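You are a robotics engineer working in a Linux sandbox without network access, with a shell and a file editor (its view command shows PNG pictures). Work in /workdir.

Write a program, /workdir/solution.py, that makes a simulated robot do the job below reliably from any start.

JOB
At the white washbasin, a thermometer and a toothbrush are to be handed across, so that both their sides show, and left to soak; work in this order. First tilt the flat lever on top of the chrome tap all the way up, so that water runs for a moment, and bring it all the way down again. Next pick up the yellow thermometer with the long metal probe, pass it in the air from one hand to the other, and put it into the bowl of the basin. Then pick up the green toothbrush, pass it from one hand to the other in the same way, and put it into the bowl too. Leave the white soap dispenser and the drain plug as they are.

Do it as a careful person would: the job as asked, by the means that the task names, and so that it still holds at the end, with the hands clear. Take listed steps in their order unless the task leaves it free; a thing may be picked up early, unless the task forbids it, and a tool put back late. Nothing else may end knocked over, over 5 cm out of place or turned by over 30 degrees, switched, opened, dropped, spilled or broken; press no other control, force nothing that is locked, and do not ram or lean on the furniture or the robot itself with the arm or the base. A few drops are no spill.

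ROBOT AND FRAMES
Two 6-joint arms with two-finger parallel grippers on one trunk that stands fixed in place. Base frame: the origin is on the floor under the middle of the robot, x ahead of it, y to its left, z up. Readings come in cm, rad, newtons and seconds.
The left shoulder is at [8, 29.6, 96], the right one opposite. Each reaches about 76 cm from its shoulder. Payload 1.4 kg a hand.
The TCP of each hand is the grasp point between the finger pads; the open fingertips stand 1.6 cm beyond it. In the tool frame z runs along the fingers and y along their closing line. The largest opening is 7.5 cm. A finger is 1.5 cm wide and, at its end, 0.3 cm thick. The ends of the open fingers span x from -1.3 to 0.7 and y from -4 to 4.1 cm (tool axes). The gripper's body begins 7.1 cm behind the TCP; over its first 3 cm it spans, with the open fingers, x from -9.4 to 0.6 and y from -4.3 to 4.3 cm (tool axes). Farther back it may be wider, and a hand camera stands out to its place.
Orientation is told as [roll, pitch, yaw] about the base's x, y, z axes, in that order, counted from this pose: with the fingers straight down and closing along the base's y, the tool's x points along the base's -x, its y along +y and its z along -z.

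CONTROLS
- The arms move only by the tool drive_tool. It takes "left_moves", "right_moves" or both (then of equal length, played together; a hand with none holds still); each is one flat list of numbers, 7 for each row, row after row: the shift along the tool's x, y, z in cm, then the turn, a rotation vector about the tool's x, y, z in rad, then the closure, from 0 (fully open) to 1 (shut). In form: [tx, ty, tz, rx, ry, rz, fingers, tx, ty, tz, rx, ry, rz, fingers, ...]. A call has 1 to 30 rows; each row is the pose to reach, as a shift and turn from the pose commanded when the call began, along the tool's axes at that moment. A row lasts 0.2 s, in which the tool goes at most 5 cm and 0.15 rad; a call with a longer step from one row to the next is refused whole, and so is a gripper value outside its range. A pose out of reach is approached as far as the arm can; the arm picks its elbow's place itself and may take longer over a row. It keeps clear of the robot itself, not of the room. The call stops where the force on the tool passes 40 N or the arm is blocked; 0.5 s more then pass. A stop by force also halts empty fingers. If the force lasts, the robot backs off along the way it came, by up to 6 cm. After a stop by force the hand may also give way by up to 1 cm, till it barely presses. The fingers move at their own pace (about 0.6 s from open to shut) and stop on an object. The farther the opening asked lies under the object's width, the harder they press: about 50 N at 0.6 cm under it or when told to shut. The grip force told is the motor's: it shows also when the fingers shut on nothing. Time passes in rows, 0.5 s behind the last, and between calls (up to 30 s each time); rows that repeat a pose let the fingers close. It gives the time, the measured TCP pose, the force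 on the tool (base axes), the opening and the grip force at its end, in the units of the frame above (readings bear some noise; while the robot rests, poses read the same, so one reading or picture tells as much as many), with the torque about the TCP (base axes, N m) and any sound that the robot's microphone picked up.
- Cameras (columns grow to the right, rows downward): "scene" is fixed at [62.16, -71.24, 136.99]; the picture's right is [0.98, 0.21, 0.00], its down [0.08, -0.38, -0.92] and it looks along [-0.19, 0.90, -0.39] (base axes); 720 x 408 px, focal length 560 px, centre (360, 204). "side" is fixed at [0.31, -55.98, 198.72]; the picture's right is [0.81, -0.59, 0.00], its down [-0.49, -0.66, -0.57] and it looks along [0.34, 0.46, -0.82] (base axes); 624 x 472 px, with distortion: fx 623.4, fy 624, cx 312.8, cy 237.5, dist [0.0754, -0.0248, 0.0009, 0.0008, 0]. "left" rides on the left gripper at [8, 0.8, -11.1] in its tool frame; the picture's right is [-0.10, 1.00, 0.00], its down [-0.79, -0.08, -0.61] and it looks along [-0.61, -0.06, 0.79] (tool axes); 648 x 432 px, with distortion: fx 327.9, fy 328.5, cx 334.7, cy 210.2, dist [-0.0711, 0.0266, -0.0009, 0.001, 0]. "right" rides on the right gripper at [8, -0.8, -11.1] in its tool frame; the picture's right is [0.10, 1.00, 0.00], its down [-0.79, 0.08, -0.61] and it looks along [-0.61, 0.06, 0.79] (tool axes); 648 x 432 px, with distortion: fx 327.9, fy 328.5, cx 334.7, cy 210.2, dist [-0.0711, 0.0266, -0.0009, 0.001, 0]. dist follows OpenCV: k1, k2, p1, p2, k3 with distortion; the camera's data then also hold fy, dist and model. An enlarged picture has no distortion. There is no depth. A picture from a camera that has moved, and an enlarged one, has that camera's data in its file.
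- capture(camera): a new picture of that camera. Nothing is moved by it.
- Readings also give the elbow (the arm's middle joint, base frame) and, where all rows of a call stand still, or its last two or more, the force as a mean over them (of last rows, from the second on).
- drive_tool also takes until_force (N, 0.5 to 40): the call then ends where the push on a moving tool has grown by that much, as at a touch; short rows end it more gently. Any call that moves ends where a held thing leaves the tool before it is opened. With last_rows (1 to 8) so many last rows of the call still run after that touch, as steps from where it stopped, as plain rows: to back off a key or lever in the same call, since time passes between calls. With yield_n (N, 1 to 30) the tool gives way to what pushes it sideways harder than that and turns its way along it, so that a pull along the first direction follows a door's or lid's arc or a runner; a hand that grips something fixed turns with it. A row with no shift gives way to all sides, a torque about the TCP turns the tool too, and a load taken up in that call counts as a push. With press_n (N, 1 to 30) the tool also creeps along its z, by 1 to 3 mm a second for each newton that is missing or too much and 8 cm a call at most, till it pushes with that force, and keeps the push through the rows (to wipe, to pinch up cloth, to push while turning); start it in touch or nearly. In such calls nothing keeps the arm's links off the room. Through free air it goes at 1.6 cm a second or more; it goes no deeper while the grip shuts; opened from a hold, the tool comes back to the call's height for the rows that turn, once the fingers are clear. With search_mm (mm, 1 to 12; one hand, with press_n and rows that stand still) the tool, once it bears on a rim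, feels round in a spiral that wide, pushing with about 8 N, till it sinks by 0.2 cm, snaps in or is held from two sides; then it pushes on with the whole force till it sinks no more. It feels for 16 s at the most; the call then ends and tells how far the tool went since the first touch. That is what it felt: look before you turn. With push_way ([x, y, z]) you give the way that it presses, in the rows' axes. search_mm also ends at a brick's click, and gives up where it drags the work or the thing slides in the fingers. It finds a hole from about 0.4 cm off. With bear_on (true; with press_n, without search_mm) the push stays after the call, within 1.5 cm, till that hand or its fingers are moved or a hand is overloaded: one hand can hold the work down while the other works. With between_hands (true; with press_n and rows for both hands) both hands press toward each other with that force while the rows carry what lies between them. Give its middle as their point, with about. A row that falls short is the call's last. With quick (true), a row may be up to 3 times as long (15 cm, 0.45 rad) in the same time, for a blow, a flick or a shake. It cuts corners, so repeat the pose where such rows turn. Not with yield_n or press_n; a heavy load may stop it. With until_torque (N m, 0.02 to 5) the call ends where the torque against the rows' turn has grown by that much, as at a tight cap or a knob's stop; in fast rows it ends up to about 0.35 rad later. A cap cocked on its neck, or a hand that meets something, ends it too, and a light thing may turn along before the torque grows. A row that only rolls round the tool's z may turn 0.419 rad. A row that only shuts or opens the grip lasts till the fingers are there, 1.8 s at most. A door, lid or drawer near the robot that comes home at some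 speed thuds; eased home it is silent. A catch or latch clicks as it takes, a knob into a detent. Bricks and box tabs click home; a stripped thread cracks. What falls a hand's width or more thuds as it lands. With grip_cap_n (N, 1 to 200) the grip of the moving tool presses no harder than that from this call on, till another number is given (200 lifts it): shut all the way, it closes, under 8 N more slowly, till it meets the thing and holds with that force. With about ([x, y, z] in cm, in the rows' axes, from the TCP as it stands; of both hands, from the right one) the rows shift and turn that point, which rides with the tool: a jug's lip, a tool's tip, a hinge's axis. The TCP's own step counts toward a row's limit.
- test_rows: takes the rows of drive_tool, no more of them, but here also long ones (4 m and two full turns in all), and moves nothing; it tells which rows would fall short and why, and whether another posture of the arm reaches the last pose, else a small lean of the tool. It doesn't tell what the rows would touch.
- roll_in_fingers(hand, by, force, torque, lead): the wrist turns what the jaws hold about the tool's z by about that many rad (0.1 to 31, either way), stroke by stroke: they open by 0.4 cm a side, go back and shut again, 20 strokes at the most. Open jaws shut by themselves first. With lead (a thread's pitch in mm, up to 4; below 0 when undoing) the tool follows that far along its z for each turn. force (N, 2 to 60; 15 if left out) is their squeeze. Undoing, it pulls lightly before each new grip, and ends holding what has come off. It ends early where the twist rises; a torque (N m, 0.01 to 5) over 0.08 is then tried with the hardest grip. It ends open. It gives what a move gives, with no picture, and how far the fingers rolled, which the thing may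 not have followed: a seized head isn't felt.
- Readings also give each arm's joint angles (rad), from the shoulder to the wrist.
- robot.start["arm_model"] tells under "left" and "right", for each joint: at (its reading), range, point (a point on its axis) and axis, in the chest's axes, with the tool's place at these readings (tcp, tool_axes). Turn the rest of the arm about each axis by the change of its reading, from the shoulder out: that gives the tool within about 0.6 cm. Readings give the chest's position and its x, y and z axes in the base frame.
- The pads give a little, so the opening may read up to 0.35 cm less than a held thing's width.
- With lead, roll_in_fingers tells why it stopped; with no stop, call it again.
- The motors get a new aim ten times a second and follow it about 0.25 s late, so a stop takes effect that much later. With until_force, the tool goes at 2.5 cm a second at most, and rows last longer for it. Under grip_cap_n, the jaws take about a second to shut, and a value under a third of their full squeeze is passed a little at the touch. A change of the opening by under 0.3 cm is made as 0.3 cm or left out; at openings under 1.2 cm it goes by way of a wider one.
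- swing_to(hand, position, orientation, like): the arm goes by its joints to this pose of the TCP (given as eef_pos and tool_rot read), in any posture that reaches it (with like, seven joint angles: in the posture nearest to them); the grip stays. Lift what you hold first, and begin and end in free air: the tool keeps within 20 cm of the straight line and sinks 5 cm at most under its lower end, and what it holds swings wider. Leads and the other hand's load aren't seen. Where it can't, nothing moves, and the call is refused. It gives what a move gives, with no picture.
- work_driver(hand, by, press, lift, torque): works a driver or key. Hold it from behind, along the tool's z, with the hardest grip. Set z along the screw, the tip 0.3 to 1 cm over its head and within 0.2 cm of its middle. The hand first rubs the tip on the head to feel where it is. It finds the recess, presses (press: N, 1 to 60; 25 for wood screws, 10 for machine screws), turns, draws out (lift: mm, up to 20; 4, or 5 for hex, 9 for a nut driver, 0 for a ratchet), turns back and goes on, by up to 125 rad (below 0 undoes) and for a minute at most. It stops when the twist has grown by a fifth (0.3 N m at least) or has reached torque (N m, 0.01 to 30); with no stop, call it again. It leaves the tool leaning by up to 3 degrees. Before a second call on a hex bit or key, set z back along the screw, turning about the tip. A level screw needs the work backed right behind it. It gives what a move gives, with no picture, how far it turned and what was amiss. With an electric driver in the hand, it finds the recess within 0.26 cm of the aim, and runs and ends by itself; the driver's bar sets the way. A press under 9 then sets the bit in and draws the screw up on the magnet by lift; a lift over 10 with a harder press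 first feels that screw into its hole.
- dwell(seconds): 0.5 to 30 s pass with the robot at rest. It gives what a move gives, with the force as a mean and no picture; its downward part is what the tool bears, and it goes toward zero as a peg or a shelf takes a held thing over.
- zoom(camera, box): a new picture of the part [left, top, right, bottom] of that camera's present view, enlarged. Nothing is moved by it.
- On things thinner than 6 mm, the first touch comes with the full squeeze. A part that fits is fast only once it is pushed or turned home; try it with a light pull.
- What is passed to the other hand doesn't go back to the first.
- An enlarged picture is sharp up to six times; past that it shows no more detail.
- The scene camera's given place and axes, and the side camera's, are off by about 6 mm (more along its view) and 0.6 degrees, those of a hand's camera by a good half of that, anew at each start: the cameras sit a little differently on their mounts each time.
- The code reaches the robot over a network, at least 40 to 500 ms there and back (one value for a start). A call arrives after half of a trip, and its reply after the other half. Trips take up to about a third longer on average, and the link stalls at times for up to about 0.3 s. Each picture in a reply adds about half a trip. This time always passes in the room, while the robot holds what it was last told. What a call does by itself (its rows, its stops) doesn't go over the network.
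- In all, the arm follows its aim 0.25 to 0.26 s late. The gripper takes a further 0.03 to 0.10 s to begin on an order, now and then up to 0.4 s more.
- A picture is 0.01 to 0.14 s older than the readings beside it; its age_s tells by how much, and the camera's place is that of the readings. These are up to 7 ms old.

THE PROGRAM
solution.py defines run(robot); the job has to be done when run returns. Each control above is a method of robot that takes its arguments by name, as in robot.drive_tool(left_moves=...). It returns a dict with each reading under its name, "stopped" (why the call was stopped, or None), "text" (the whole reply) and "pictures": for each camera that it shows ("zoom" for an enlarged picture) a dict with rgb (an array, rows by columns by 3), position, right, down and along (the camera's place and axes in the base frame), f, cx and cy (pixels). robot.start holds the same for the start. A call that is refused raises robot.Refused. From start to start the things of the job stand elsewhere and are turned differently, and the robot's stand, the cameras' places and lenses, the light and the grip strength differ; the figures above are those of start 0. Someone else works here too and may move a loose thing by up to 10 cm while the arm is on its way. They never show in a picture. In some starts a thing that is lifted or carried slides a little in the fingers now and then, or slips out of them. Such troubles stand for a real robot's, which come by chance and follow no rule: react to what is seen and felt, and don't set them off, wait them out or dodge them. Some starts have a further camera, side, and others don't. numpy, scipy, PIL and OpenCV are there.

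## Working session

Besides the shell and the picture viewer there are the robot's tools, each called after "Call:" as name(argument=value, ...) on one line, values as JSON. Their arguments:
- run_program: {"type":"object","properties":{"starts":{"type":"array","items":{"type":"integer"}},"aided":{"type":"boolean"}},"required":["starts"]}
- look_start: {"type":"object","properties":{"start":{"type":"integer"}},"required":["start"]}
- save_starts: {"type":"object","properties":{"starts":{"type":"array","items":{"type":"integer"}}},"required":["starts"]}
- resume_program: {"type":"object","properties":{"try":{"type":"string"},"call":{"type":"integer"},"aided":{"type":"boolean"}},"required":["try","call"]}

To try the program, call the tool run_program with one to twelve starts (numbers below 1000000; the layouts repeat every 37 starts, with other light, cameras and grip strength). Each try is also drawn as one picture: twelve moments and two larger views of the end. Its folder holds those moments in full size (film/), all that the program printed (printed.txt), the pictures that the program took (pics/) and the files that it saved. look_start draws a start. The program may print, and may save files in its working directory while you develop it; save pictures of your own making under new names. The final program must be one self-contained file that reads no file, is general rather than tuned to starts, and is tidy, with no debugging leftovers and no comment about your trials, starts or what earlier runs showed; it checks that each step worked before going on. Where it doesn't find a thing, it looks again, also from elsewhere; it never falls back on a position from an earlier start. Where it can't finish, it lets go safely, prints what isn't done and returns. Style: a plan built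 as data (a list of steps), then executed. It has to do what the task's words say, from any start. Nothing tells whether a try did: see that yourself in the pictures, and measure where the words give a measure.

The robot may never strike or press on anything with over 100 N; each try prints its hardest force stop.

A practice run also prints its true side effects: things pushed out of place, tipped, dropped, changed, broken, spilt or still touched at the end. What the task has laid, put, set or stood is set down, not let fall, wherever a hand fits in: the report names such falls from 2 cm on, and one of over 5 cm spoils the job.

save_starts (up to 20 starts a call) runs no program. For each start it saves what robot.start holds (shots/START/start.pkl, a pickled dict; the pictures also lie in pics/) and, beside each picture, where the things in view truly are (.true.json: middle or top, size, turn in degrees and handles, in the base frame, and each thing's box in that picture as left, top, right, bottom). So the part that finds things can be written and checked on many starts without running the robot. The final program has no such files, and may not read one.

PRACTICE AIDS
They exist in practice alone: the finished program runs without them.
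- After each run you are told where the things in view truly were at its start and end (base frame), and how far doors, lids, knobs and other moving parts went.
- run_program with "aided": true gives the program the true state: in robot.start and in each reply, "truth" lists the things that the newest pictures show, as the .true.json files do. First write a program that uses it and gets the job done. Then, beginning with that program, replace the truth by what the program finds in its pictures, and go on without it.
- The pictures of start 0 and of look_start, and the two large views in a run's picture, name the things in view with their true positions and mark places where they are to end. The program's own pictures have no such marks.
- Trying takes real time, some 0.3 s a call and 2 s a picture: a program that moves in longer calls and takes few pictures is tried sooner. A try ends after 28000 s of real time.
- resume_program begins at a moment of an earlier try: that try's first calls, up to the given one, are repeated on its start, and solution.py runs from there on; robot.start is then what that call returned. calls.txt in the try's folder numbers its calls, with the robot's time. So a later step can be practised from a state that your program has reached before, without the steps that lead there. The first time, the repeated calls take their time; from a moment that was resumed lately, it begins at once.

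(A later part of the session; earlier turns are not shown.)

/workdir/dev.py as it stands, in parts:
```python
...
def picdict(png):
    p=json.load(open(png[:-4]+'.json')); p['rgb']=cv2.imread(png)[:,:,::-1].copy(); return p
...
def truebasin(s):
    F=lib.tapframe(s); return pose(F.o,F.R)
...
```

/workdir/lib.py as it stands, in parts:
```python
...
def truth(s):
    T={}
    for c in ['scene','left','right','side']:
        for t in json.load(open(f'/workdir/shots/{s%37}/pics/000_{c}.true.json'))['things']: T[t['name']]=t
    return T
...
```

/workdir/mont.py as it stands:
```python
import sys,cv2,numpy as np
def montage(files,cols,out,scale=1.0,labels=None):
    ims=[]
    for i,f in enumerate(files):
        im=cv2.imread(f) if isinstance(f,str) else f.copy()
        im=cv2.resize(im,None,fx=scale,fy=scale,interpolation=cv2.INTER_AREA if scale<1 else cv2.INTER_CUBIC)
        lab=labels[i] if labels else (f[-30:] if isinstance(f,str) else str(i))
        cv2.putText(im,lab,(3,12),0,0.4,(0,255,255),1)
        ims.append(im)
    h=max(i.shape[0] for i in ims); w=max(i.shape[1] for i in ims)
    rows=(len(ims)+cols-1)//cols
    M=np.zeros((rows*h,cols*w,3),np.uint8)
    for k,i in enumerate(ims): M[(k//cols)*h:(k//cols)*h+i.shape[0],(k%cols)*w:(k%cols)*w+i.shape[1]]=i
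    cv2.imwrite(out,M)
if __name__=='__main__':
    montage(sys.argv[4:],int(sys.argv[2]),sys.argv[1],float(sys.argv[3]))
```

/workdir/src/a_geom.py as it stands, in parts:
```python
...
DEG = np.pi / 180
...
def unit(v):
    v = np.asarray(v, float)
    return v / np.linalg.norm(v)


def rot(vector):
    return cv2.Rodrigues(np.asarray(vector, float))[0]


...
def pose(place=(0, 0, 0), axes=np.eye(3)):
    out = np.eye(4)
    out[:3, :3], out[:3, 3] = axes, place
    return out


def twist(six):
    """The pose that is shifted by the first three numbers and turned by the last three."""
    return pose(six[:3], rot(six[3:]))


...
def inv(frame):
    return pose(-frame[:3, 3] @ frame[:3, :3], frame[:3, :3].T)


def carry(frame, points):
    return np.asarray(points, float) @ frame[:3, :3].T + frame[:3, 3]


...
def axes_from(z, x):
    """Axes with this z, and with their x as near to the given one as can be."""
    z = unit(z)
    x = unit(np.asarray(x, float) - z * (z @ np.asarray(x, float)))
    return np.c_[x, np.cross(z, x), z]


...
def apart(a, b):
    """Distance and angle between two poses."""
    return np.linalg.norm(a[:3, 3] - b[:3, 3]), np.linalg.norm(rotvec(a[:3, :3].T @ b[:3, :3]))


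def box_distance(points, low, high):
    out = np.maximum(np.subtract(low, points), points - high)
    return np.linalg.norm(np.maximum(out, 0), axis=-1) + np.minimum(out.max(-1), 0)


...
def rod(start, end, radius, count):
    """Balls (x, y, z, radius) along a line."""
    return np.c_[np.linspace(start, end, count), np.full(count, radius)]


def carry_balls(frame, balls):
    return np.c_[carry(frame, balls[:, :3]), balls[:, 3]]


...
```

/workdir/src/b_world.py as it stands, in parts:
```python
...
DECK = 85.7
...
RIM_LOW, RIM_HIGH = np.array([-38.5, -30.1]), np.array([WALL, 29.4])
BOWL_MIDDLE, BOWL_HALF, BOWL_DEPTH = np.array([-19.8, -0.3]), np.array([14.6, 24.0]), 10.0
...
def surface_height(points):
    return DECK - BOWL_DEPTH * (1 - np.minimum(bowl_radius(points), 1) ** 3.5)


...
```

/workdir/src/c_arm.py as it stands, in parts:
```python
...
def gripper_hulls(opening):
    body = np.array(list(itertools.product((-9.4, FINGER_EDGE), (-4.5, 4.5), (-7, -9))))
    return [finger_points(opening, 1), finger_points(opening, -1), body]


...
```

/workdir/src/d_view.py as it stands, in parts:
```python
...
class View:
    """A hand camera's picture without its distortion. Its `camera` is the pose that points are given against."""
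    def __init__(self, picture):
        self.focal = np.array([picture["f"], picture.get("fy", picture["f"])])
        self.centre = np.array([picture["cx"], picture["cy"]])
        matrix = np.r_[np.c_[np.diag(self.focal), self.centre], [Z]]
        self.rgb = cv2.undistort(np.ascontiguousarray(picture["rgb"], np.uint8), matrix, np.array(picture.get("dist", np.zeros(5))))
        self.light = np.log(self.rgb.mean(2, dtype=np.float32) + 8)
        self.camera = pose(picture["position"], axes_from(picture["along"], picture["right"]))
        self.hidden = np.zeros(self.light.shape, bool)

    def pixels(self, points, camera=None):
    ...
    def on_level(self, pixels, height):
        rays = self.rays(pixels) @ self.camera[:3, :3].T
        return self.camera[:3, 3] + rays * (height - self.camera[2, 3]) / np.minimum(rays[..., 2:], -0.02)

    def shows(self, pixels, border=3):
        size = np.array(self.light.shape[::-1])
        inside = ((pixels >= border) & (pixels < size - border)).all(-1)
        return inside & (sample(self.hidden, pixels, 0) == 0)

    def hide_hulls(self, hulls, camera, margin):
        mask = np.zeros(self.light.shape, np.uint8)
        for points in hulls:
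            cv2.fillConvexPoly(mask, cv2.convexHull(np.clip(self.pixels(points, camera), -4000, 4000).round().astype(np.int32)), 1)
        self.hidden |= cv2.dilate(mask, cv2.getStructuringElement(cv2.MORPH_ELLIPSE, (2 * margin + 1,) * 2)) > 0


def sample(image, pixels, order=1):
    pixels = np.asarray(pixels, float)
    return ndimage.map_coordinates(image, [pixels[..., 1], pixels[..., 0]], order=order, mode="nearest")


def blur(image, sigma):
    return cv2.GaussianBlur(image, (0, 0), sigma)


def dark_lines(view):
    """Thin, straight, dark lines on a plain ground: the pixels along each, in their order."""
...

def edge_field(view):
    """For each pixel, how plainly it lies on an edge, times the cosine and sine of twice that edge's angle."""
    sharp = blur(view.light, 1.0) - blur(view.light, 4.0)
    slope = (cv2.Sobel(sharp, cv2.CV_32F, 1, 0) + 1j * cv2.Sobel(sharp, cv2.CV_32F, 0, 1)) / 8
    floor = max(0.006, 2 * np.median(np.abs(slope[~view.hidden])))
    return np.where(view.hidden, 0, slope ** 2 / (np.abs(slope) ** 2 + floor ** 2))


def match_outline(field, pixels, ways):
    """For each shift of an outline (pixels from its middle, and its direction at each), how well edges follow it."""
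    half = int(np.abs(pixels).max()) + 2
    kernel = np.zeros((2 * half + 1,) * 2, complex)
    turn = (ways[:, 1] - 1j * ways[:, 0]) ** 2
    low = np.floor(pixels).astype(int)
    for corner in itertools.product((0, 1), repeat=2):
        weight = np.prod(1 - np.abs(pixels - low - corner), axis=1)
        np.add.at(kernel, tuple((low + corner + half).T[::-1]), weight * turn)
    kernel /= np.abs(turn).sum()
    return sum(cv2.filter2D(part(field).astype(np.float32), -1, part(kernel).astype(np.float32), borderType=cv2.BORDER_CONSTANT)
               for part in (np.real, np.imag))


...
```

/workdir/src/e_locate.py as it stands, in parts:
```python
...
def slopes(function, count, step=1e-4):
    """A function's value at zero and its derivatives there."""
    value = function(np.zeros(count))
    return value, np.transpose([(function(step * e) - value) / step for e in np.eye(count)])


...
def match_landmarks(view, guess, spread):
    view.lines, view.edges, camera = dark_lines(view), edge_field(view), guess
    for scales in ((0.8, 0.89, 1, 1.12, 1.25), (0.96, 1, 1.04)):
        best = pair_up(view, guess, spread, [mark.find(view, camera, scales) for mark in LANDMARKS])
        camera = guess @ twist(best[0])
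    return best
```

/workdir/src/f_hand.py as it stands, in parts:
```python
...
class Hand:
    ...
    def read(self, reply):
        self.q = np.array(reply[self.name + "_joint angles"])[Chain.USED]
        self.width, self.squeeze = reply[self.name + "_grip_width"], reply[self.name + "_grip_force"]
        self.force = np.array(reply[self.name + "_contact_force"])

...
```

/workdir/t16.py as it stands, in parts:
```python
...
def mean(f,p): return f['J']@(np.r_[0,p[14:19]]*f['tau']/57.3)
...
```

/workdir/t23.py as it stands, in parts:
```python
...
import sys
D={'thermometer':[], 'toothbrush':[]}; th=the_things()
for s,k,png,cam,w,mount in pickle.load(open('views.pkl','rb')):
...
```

```bash
cd /workdir && cat > src/g_things.py <<'E'


# ---------------------------------------------------------------- the things

class Thing:
    """A coloured handle with a thin tail. Its frame lies in the handle's middle, with x towards the tail."""
    ON_DECK = np.array([3, 2, 0.15, 3 * DEG, 1.5 * DEG, 0.5])  # how far a guess may be off, along and about the thing's axes
    IN_BOWL = np.array([3, 2, 0.6, 15 * DEG, 8 * DEG, 0.5])
    IN_HAND = np.array([1.5, 0.15, 0.4, 12 * DEG, 10 * DEG, 3 * DEG])
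    OFFERED = np.array([1.0, 0.8, 0.7, 8 * DEG, 6 * DEG, 6 * DEG])

    def __init__(self, name, hues, half, rounding, tail):
        self.name, self.hues, self.half, self.rounding, self.tail = name, hues, np.array(half), rounding, tail
        self.pose, self.tail_votes = None, 0.0  # while it lies
        self.holder, self.grip = None, None  # while it is held: by which hand, and its pose in that hand's tool frame
        self.taker = None  # the hand that it has been passed to

    def balls(self, frame):
        length, width, height = self.half
        sides = [rod([height - length, y, 0], [length - height, y, 0], height, 9) for y in np.array([-1, 1]) * max(width - height, 0)]
        return carry_balls(frame, np.concatenate([*sides, rod([length, 0, 0], [length + self.tail[0], 0, 0], self.tail[1], 9)]))

    def resting(self, middle, way):
        """The pose in which the thing comes to lie with its handle's middle over this place and its tail along this way."""
        way, pitches = unit(way * [1, 1, 0]), np.linspace(-0.6, 0.6, 61)
        balls = self.balls(np.eye(4))
        axes = np.outer(np.cos(pitches), way) + np.outer(np.sin(pitches), Z)
        points = middle * [1, 1, 0] + balls[:, :1] * axes[:, None] + balls[:, 1:2] * np.cross(Z, way)
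        heights = (surface_height(points) + balls[:, 3] - points[..., 2]).max(1)
        best = np.argmin(heights + np.sin(pitches))
        return pose([*middle[:2], heights[best]], axes_from(np.cross(axes[best], np.cross(Z, way)), axes[best]))

    def outlines(self, view):
        """The outlines of the patches that have the handle's colour, the largest first."""
        if self.name not in view.patches:
            hue, saturation, value = view.tints
            tinted = (hue > self.hues[0]) & (hue < self.hues[1]) & (value > 0.15)
            core = ndimage.binary_opening(tinted & (saturation > 0.3), np.ones((3, 3)))
            mask = (ndimage.binary_dilation(core, iterations=3) & tinted & (saturation > 0.2)).astype(np.uint8)
            found = sorted(cv2.findContours(mask, cv2.RETR_EXTERNAL, cv2.CHAIN_APPROX_NONE)[0], key=cv2.contourArea, reverse=True)
            view.patches[self.name] = [outline[:, 0].astype(float) for outline in found[:12] if cv2.contourArea(outline) > 40]
        return view.patches[self.name]

    def grazing(self, frame, view, pixels):
        """By how much the rays through these pixels pass outside the handle (below 0: through it)."""
        camera = inv(frame) @ view.camera
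        rays, eye = view.rays(pixels) @ camera[:3, :3].T, camera[:3, 3]
        nearest = -(rays[:, 1:] @ eye[1:]) / np.maximum((rays[:, 1:] ** 2).sum(1), 1e-3)
        points = eye + rays[:, None] * (np.maximum(nearest, 3)[:, None] + np.linspace(-2.5, 2.5, 41))[..., None]
        return box_distance(points, self.rounding - self.half, self.half - self.rounding).min(1) - self.rounding

    def sight(self, view, frame, within):
        """The patches about the handle at this pose: the view, their free outer pixels and their hull. None if too few."""
        close = [outline for outline in self.outlines(view) if np.percentile(self.grazing(frame, view, outline), 35) < within]
        if not close:
            return None
        pixels = np.concatenate(close)
        hull = cv2.convexHull(pixels.astype(np.float32))
        pixels = pixels[view.shows(pixels) & (depth_inside(hull, pixels) < 2)]
        return (view, pixels[::1 + len(pixels) // 160], hull) if len(pixels) >= 30 else None

    def fit(self, guess, slack, views):
        """The pose near a guess that these views show, and how well they bear it out (up to 1). None if they don't."""
        def gaps(six):
            return np.concatenate([self.grazing(guess @ twist(six), view, pixels) for view, pixels, _ in sights])

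        def misses(six):
            gap = gaps(six) / scale
            soft = np.where(gap < 0, -np.sqrt(np.log1p(gap ** 2)), np.sqrt(4 * np.log1p(gap ** 2 / 4)))
            return np.r_[soft * np.sqrt(30 * len(sights) / len(soft)), six / slack]

        six = np.zeros(6)
        for within, scale in ((1.2, 0.6), (0.5, 0.2), (0.3, 0.08)):
            sights = list(filter(None, (self.sight(view, guess @ twist(six), within) for view in views)))
            if not sights:
                return None
            six = least_squares(misses, six, lambda at: slopes(lambda nudge: misses(at + nudge), 6)[1], x_scale=slack, max_nfev=12).x
        frame, covered = guess @ twist(six), []
        for view, _, hull in sights:
            spine = view.pixels(carry(frame, np.outer(np.linspace(-0.92, 0.92, 24), X) * self.half[0]))
            covered += list(depth_inside(hull, spine[view.shows(spine)]) > -2)
        explained = np.mean(np.abs(gaps(six)) < 0.17)
        if explained < 0.7 or sum(covered) < max(6, 0.65 * len(covered)) or np.abs(six / slack).max() > 5:
            return None
        return frame, explained * np.mean(covered) * (0.7 + 0.3 * min(1, sum(covered) / 24))

    def tail_vote(self, view, frame):
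        """How much more plainly edges run on from the handle's +x end than from its -x end."""
        signs = []
        for way in (1, -1):
            steps = np.outer(way * (self.half[0] + np.linspace(0.8, self.tail[0] - 0.5, 30)), X)
            run = complex(*np.diff(view.pixels(carry(frame, steps[[0, 3]])), axis=0)[0])
            along = blur((view.edges * -np.conj(run / abs(run)) ** 2).real.astype(np.float32), 0.7)
            pixels = np.array([view.pixels(carry(frame, steps + np.outer(y + lean * np.linspace(0, 1, 30), Y)))
                               for y in np.linspace(-1, 1, 9) * (self.tail[1] + 0.15) for lean in (-0.3, 0, 0.3)])
            shown = view.shows(pixels).all(0)
            signs.append(sample(along, pixels)[:, shown].mean(1).max() if shown.sum() > 6 else np.nan)
        return np.subtract(*np.nan_to_num(signs, nan=0.35)) * (0.5 if np.isnan(signs).any() else 1)

    def fit_lying(self, middle, way, view):
        guess = self.resting(middle, way)
        return self.fit(guess, self.ON_DECK if guess[2, 3] > DECK else self.IN_BOWL, [view])

    def search(self, view):
        """Fits to the patches of the handle's colour. A patch may be a part only, so it is tried as either end of the handle."""
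        for outline in self.outlines(view)[:4]:
            points = on_basin(view, outline, self.half[2])
            if len(points) > 0.7 * len(outline):
                middle = points.mean(0)
                way = np.linalg.svd((points - middle) * [1, 1, 0], full_matrices=False)[2][0]
                along = (points - middle) @ way
                for shift, sign in itertools.product({round(along.min() + self.half[0]), round(along.max() - self.half[0])},
                                                     (1,) if middle[2] > DECK else (1, -1)):
                    yield self.fit_lying(middle + shift * way, sign * way, view)

    def spot(self, view):
        """Learn from a view where the thing lies. Tells whether the view shows it."""
        known = self.pose
        fit = None if known is None else self.fit_lying(known[:3, 3], known[:3, 0], view)
        if fit is None or fit[1] < 0.7:
            fit = max(filter(None, [fit, *self.search(view)]), key=lambda each: each[1], default=None)
        if fit is None or fit[1] < 0.6:
            return False
        frame = fit[0]
        if known is not None and frame[:3, 0] @ known[:3, 0] < 0:
            frame = frame @ TURNED
        if known is None or apart(frame, known)[0] > 1.5:
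            self.tail_votes = 0.0 if known is None else min(self.tail_votes, 0.25)
        self.tail_votes += self.tail_vote(view, frame)
        self.pose, self.tail_votes = frame @ TURNED if self.tail_votes < 0 else frame, abs(self.tail_votes)
        return True


TURNED = pose(axes=rot(np.pi * Z))


def depth_inside(hull, pixels):
    return np.array([cv2.pointPolygonTest(hull, (float(x), float(y)), True) for x, y in pixels])


def on_basin(view, pixels, lift):
    """Where those of the rays through these pixels that meet the basin come within the lift of its surface."""
    tracks = np.stack([view.on_level(pixels, height + lift) for height in np.linspace(DECK, DECK - BOWL_DEPTH, 60)], 1)
    points = tracks[np.arange(len(tracks)), np.argmax(tracks[..., 2] - lift < surface_height(tracks) + 0.1, axis=1)]
    return points[((tracks[:, 0, :2] > RIM_LOW - 1) & (tracks[:, 0, :2] < RIM_HIGH + 1)).all(1)]


def the_things():
    return {thing.name: thing for thing in (Thing("thermometer", (44, 72), (4.28, 1.3, 0.68), 0.58, (10.2, 0.2)),
                                            Thing("toothbrush", (85, 150), (6.24, 0.48, 0.58), 0.46, (5.6, 0.5)))}
E
python3 - <<'E'
s=open('src/d_view.py').read()
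s=s.replace('''        self.hidden = np.zeros(self.light.shape, bool)
''','''        self.hidden, self.patches = np.zeros(self.light.shape, bool), {}

    @functools.cached_property
    def tints(self):
        """Hue, saturation and value, with the picture's pale parts taken as white."""
        colours = blur(self.rgb.astype(np.float32), 1.0)
        plain = colours[~self.hidden]
        plain = plain[np.ptp(plain, axis=1) < 0.2 * plain.max(1)]
        colours /= np.median(plain, axis=0) if len(plain) > 1000 else colours.mean() + 1
        return cv2.split(cv2.cvtColor(colours, cv2.COLOR_RGB2HSV))

    @functools.cached_property
    def edges(self):
        """For each pixel, how plainly it lies on an edge, times the cosine and sine of twice that edge's angle."""
        sharp = blur(self.light, 1.0) - blur(self.light, 4.0)
        slope = (cv2.Sobel(sharp, cv2.CV_32F, 1, 0) + 1j * cv2.Sobel(sharp, cv2.CV_32F, 0, 1)) / 8
        floor = max(0.006, 2 * np.median(np.abs(slope[~self.hidden])))
        return np.where(self.hidden, 0, slope ** 2 / (np.abs(slope) ** 2 + floor ** 2))
''')
i=s.index('def edge_field'); j=s.index('def match_outline'); s=s[:i]+s[j:]
open('src/d_view.py','w').write(s)
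s=open('src/e_locate.py').read()
s=s.replace("view.lines, view.edges, camera = dark_lines(view), edge_field(view), guess","view.lines, camera = dark_lines(view), guess")
open('src/e_locate.py','w').write(s)
E
cat > t21.py <<'E'
from dev import *
import sys
last=None
for s,k,png,cam,w,mount in pickle.load(open('views.pkl','rb')):
    v=View(picdict(png)); v.camera=cam; v.hide_hulls(gripper_hulls(w),mount,7); B=inv(truebasin(s)); T=lib.truth(s); line=f'{s} {k}'
    if s!=last or len(sys.argv)>1: th=the_things(); last=s
    for n,t in th.items():
        tt=T['bath thermometer' if n[1]=='h' else 'toothbrush']; c=carry(B,tt['centre']); a=B[:3,:3]@rot(tt['yaw']*DEG*Z)@X; t0=time.time(); r=t.spot(v)
        if not r: line+=' | none'+' '*34; continue
        f=t.pose; sg=np.sign(f[:3,0]@a); d=f[:3,3]-c; b=np.cross(Z,a); e=np.r_[d@a+(5.1 if n[1]=='h' else 2.9),d@b,f[2,3]-DECK-t.half[2],np.arcsin(f[:3,0]@b*sg)/DEG]
        line+=f' | {sg:+.0f} '+' '.join(f'{x:5.2f}' for x in e)+f' ; {t.tail_votes:.2f} {time.time()-t0:.1f}s'
    print(line)
E
python3 t21.py; python3 t21.py fresh
```

```text
1 1 | +1 -0.06 -0.49 -0.13 -0.40 ; 0.89 0.3s | +1  0.12 -0.44 -0.08 -0.00 ; 0.51 0.1s
1 6 | +1 -1.13 -0.11  0.04  0.14 ; 1.05 0.1s | +1 -1.31  0.05 -0.09  0.09 ; 1.37 0.1s
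1 7 | +1 -0.54 -0.05  0.11 -0.70 ; 1.57 0.2s | +1 -0.57  0.03 -0.01 -0.77 ; 2.08 0.1s
1 8 | +1 -0.31 -0.07  0.08 -0.03 ; 1.83 0.2s | +1 -0.13  0.09 -0.04 -1.06 ; 2.29 0.1s
1 9 | +1 -0.31  0.02  0.11 -0.16 ; 2.47 0.2s | +1 -0.14  0.12  0.03 -0.76 ; 2.29 0.2s
1 10 | +1 -0.17 -0.15  0.03  0.11 ; 2.68 0.3s | +1 -0.09 -0.13  0.04 -0.94 ; 2.82 0.2s
5 1 | +1 -0.03  0.37 -0.03  0.68 ; 0.90 0.2s | +1  0.09 -0.54 -0.08 -0.20 ; 0.56 0.2s
5 6 | none                                   | +1 -0.02 -0.15 -0.07  0.77 ; 0.36 0.1s
5 7 | +1  0.05  0.11 -0.07  0.08 ; 0.96 0.2s | +1 -0.18 -0.14 -0.03  0.53 ; 1.09 0.1s
5 8 | +1 -0.06  0.11 -0.06  0.30 ; 1.44 0.2s | +1 -0.53 -0.07 -0.04  0.66 ; 1.34 0.1s
5 9 | +1 -0.01  0.03 -0.03 -0.02 ; 1.50 0.1s | +1 -0.09  0.04  0.02  0.39 ; 1.34 0.1s
5 10 | +1 -0.11  0.23  0.02 -0.23 ; 1.66 0.2s | +1 -0.03 -0.15  0.01  0.10 ; 2.04 0.2s
12 1 | +1  0.24  0.32 -0.11  1.44 ; 0.65 0.2s | +1  0.17 -0.30 -0.06  0.07 ; 0.43 0.1s
12 6 | +1  0.56 -0.01 -0.12 -1.38 ; 1.37 0.1s | none                                  
12 7 | +1  0.28 -0.03 -0.14  0.04 ; 1.91 0.1s | +1 -0.05 -0.04 -0.06  0.64 ; 0.89 0.1s
12 8 | +1  0.29 -0.01 -0.10 -0.28 ; 2.39 0.2s | +1 -0.09 -0.03 -0.09  0.03 ; 1.13 0.1s
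12 9 | +1  0.22 -0.05 -0.06 -0.28 ; 2.63 0.1s | +1 -0.40  0.09 -0.05  0.10 ; 1.28 0.1s
12 10 | +1  0.06  0.16 -0.02 -0.02 ; 2.72 0.2s | +1 -0.01 -0.06  0.05  0.41 ; 1.33 0.2s
18 1 | +1 -0.05 -0.49 -0.12 -0.41 ; 0.74 0.2s | +1 -0.23  0.53 -0.08 -1.15 ; 0.35 0.2s
18 6 | +1 -0.85  0.08 -0.03 -0.72 ; 0.86 0.1s | +1  0.77 -0.03 -0.08 -0.69 ; 0.78 0.1s
18 7 | +1 -0.00 -0.14 -0.02  0.13 ; 1.37 0.2s | +1  0.15  0.15 -0.06 -0.15 ; 1.21 0.1s
18 8 | +1 -0.14 -0.19 -0.09  0.07 ; 1.66 0.2s | +1  0.15  0.14 -0.01 -0.64 ; 1.39 0.1s
18 9 | +1 -0.15 -0.11 -0.06 -0.11 ; 2.06 0.2s | +1  0.07  0.07  0.06 -0.41 ; 1.47 0.1s
18 10 | +1 -0.22  0.04 -0.09 -2.31 ; 2.26 0.2s | +1  0.14  0.04  0.04 -0.39 ; 1.97 0.1s
23 1 | +1 -0.05  0.39 -0.04 -0.47 ; 0.93 0.1s | +1  0.39 -0.02 -0.06  0.52 ; 0.39 0.1s
23 6 | +1  0.35  0.13  0.02  0.31 ; 1.08 0.1s | +1 -0.22 -0.39 -0.09  0.35 ; 0.66 0.1s
23 7 | +1  0.06  0.23  0.01  0.08 ; 1.30 0.1s | +1  0.37 -0.18 -0.00  0.29 ; 0.66 0.1s
23 8 | +1 -0.28  0.05  0.13  0.53 ; 1.43 0.1s | none                                  
23 9 | +1  0.05 -0.04  0.13  0.55 ; 1.67 0.2s | none                                  
23 10 | +1 -0.10  0.26  0.05 -0.14 ; 1.95 0.2s | none                                  
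30 1 | +1  0.02 -0.17  0.01  0.37 ; 0.68 0.2s | +1 -0.33  0.34 -0.11 -1.29 ; 0.81 0.1s
30 6 | none                                   | +1  0.29  0.08 -0.06  0.80 ; 1.35 0.1s
30 7 | +1  0.19 -0.01 -0.01  0.92 ; 1.60 0.2s | +1  0.10 -0.12  0.02  0.62 ; 1.55 0.1s
30 8 | +1  0.32 -0.04 -0.01  0.99 ; 2.62 0.2s | +1 -0.03 -0.16  0.08  1.19 ; 1.78 0.1s
30 9 | +1 -0.35  0.01  0.06  0.26 ; 2.83 0.1s | none                                  
30 10 | +1  0.09 -0.02  0.03  0.33 ; 2.98 0.1s | none                                  
1 1 | +1 -0.06 -0.49 -0.13 -0.40 ; 0.89 0.2s | +1  0.12 -0.44 -0.08 -0.00 ; 0.51 0.1s
1 6 | +1 -1.15 -0.11  0.03  0.13 ; 0.16 0.2s | +1 -1.33  0.05 -0.09  0.08 ; 1.14 0.2s
1 7 | +1 -0.54 -0.05  0.11 -0.70 ; 0.52 0.4s | +1 -0.57  0.03 -0.01 -0.77 ; 0.71 0.2s
1 8 | +1 -0.32 -0.07  0.07 -0.04 ; 0.27 0.3s | +1 -0.12  0.09 -0.04 -1.06 ; 0.21 0.1s
1 9 | +1 -0.31  0.02  0.11 -0.14 ; 0.64 0.3s | -1 -0.15  0.12  0.03 -0.76 ; 0.00 0.3s
1 10 | +1 -0.17 -0.15  0.03  0.12 ; 0.21 0.3s | +1 -0.09 -0.13  0.04 -0.94 ; 0.53 0.3s
5 1 | +1 -0.03  0.37 -0.03  0.68 ; 0.90 0.1s | +1  0.09 -0.54 -0.08 -0.20 ; 0.56 0.1s
5 6 | none                                   | -1 -1.73 -0.19 -0.06  0.87 ; 0.29 0.1s
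5 7 | +1  0.05  0.11 -0.07  0.08 ; 0.06 0.2s | +1 -0.43 -0.15 -0.05  0.45 ; 0.73 0.1s
5 8 | +1 -0.06  0.11 -0.06  0.29 ; 0.48 0.2s | +1 -0.53 -0.07 -0.04  0.65 ; 0.25 0.3s
5 9 | +1 -0.01  0.03 -0.03 -0.01 ; 0.06 0.2s | -1 -0.09  0.04  0.02  0.38 ; 0.00 0.2s
5 10 | +1 -0.11  0.23  0.01 -0.23 ; 0.16 0.2s | +1  0.01 -0.15  0.01  0.12 ; 0.69 0.2s
12 1 | +1  0.24  0.32 -0.11  1.44 ; 0.65 0.2s | +1  0.17 -0.30 -0.06  0.07 ; 0.43 0.1s
12 6 | +1  0.52 -0.01 -0.12 -1.39 ; 0.70 0.3s | none                                  
12 7 | +1  0.28 -0.03 -0.14  0.04 ; 0.53 0.3s | +1 -0.67 -0.05 -0.10  0.75 ; 0.42 0.1s
12 8 | +1  0.29 -0.01 -0.10 -0.28 ; 0.48 0.3s | +1 -0.08 -0.03 -0.09  0.03 ; 0.24 0.2s
12 9 | +1  0.22 -0.05 -0.06 -0.27 ; 0.23 0.3s | +1 -0.41  0.09 -0.06  0.09 ; 0.15 0.3s
12 10 | +1  0.06  0.16 -0.01 -0.02 ; 0.10 0.3s | +1  0.01 -0.06  0.06  0.42 ; 0.05 0.3s
18 1 | +1 -0.05 -0.49 -0.12 -0.41 ; 0.74 0.2s | +1 -0.23  0.53 -0.08 -1.15 ; 0.35 0.2s
18 6 | +1 -0.88  0.07 -0.04 -0.74 ; 0.12 0.2s | +1  0.77 -0.03 -0.08 -0.69 ; 0.43 0.2s
18 7 | +1 -0.00 -0.14 -0.02  0.13 ; 0.50 0.3s | +1  0.15  0.15 -0.06 -0.14 ; 0.43 0.1s
18 8 | +1 -0.15 -0.20 -0.10  0.07 ; 0.29 0.3s | +1  0.15  0.14 -0.01 -0.64 ; 0.18 0.3s
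18 9 | +1 -0.15 -0.11 -0.06 -0.10 ; 0.40 0.3s | +1  0.07  0.07  0.06 -0.41 ; 0.08 0.2s
18 10 | +1 -0.18 -0.00 -0.11 -1.28 ; 0.25 0.7s | +1  0.14  0.04  0.04 -0.39 ; 0.50 0.3s
23 1 | +1 -0.05  0.39 -0.04 -0.47 ; 0.93 0.1s | +1  0.39 -0.02 -0.06  0.52 ; 0.39 0.1s
23 6 | +1  0.36  0.13  0.02  0.30 ; 0.15 0.2s | +1 -0.22 -0.39 -0.09  0.41 ; 0.27 0.2s
23 7 | +1  0.06  0.23  0.01  0.08 ; 0.22 0.2s | -1  0.37 -0.18  0.00  0.29 ; 0.00 0.2s
23 8 | +1 -0.28  0.05  0.13  0.53 ; 0.13 0.2s | none                                  
23 9 | +1  0.05 -0.05  0.12  0.76 ; 0.24 0.4s | none                                  
23 10 | +1 -0.10  0.26  0.05 -0.14 ; 0.28 0.3s | none                                  
30 1 | +1  0.02 -0.17  0.01  0.37 ; 0.68 0.2s | +1 -0.33  0.34 -0.11 -1.29 ; 0.81 0.1s
30 6 | none                                   | +1  0.28  0.08 -0.06  0.81 ; 0.54 0.2s
30 7 | +1  0.19 -0.00 -0.01  0.92 ; 0.91 0.2s | +1  0.10 -0.12  0.02  0.62 ; 0.20 0.2s
30 8 | +1  0.32 -0.04 -0.01  1.00 ; 1.02 0.2s | +1 -0.03 -0.16  0.08  1.19 ; 0.22 0.2s
30 9 | +1 -0.36  0.01  0.06  0.29 ; 0.21 0.3s | none                                  
30 10 | +1  0.09 -0.02  0.03  0.33 ; 0.14 0.1s | none                                  
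```

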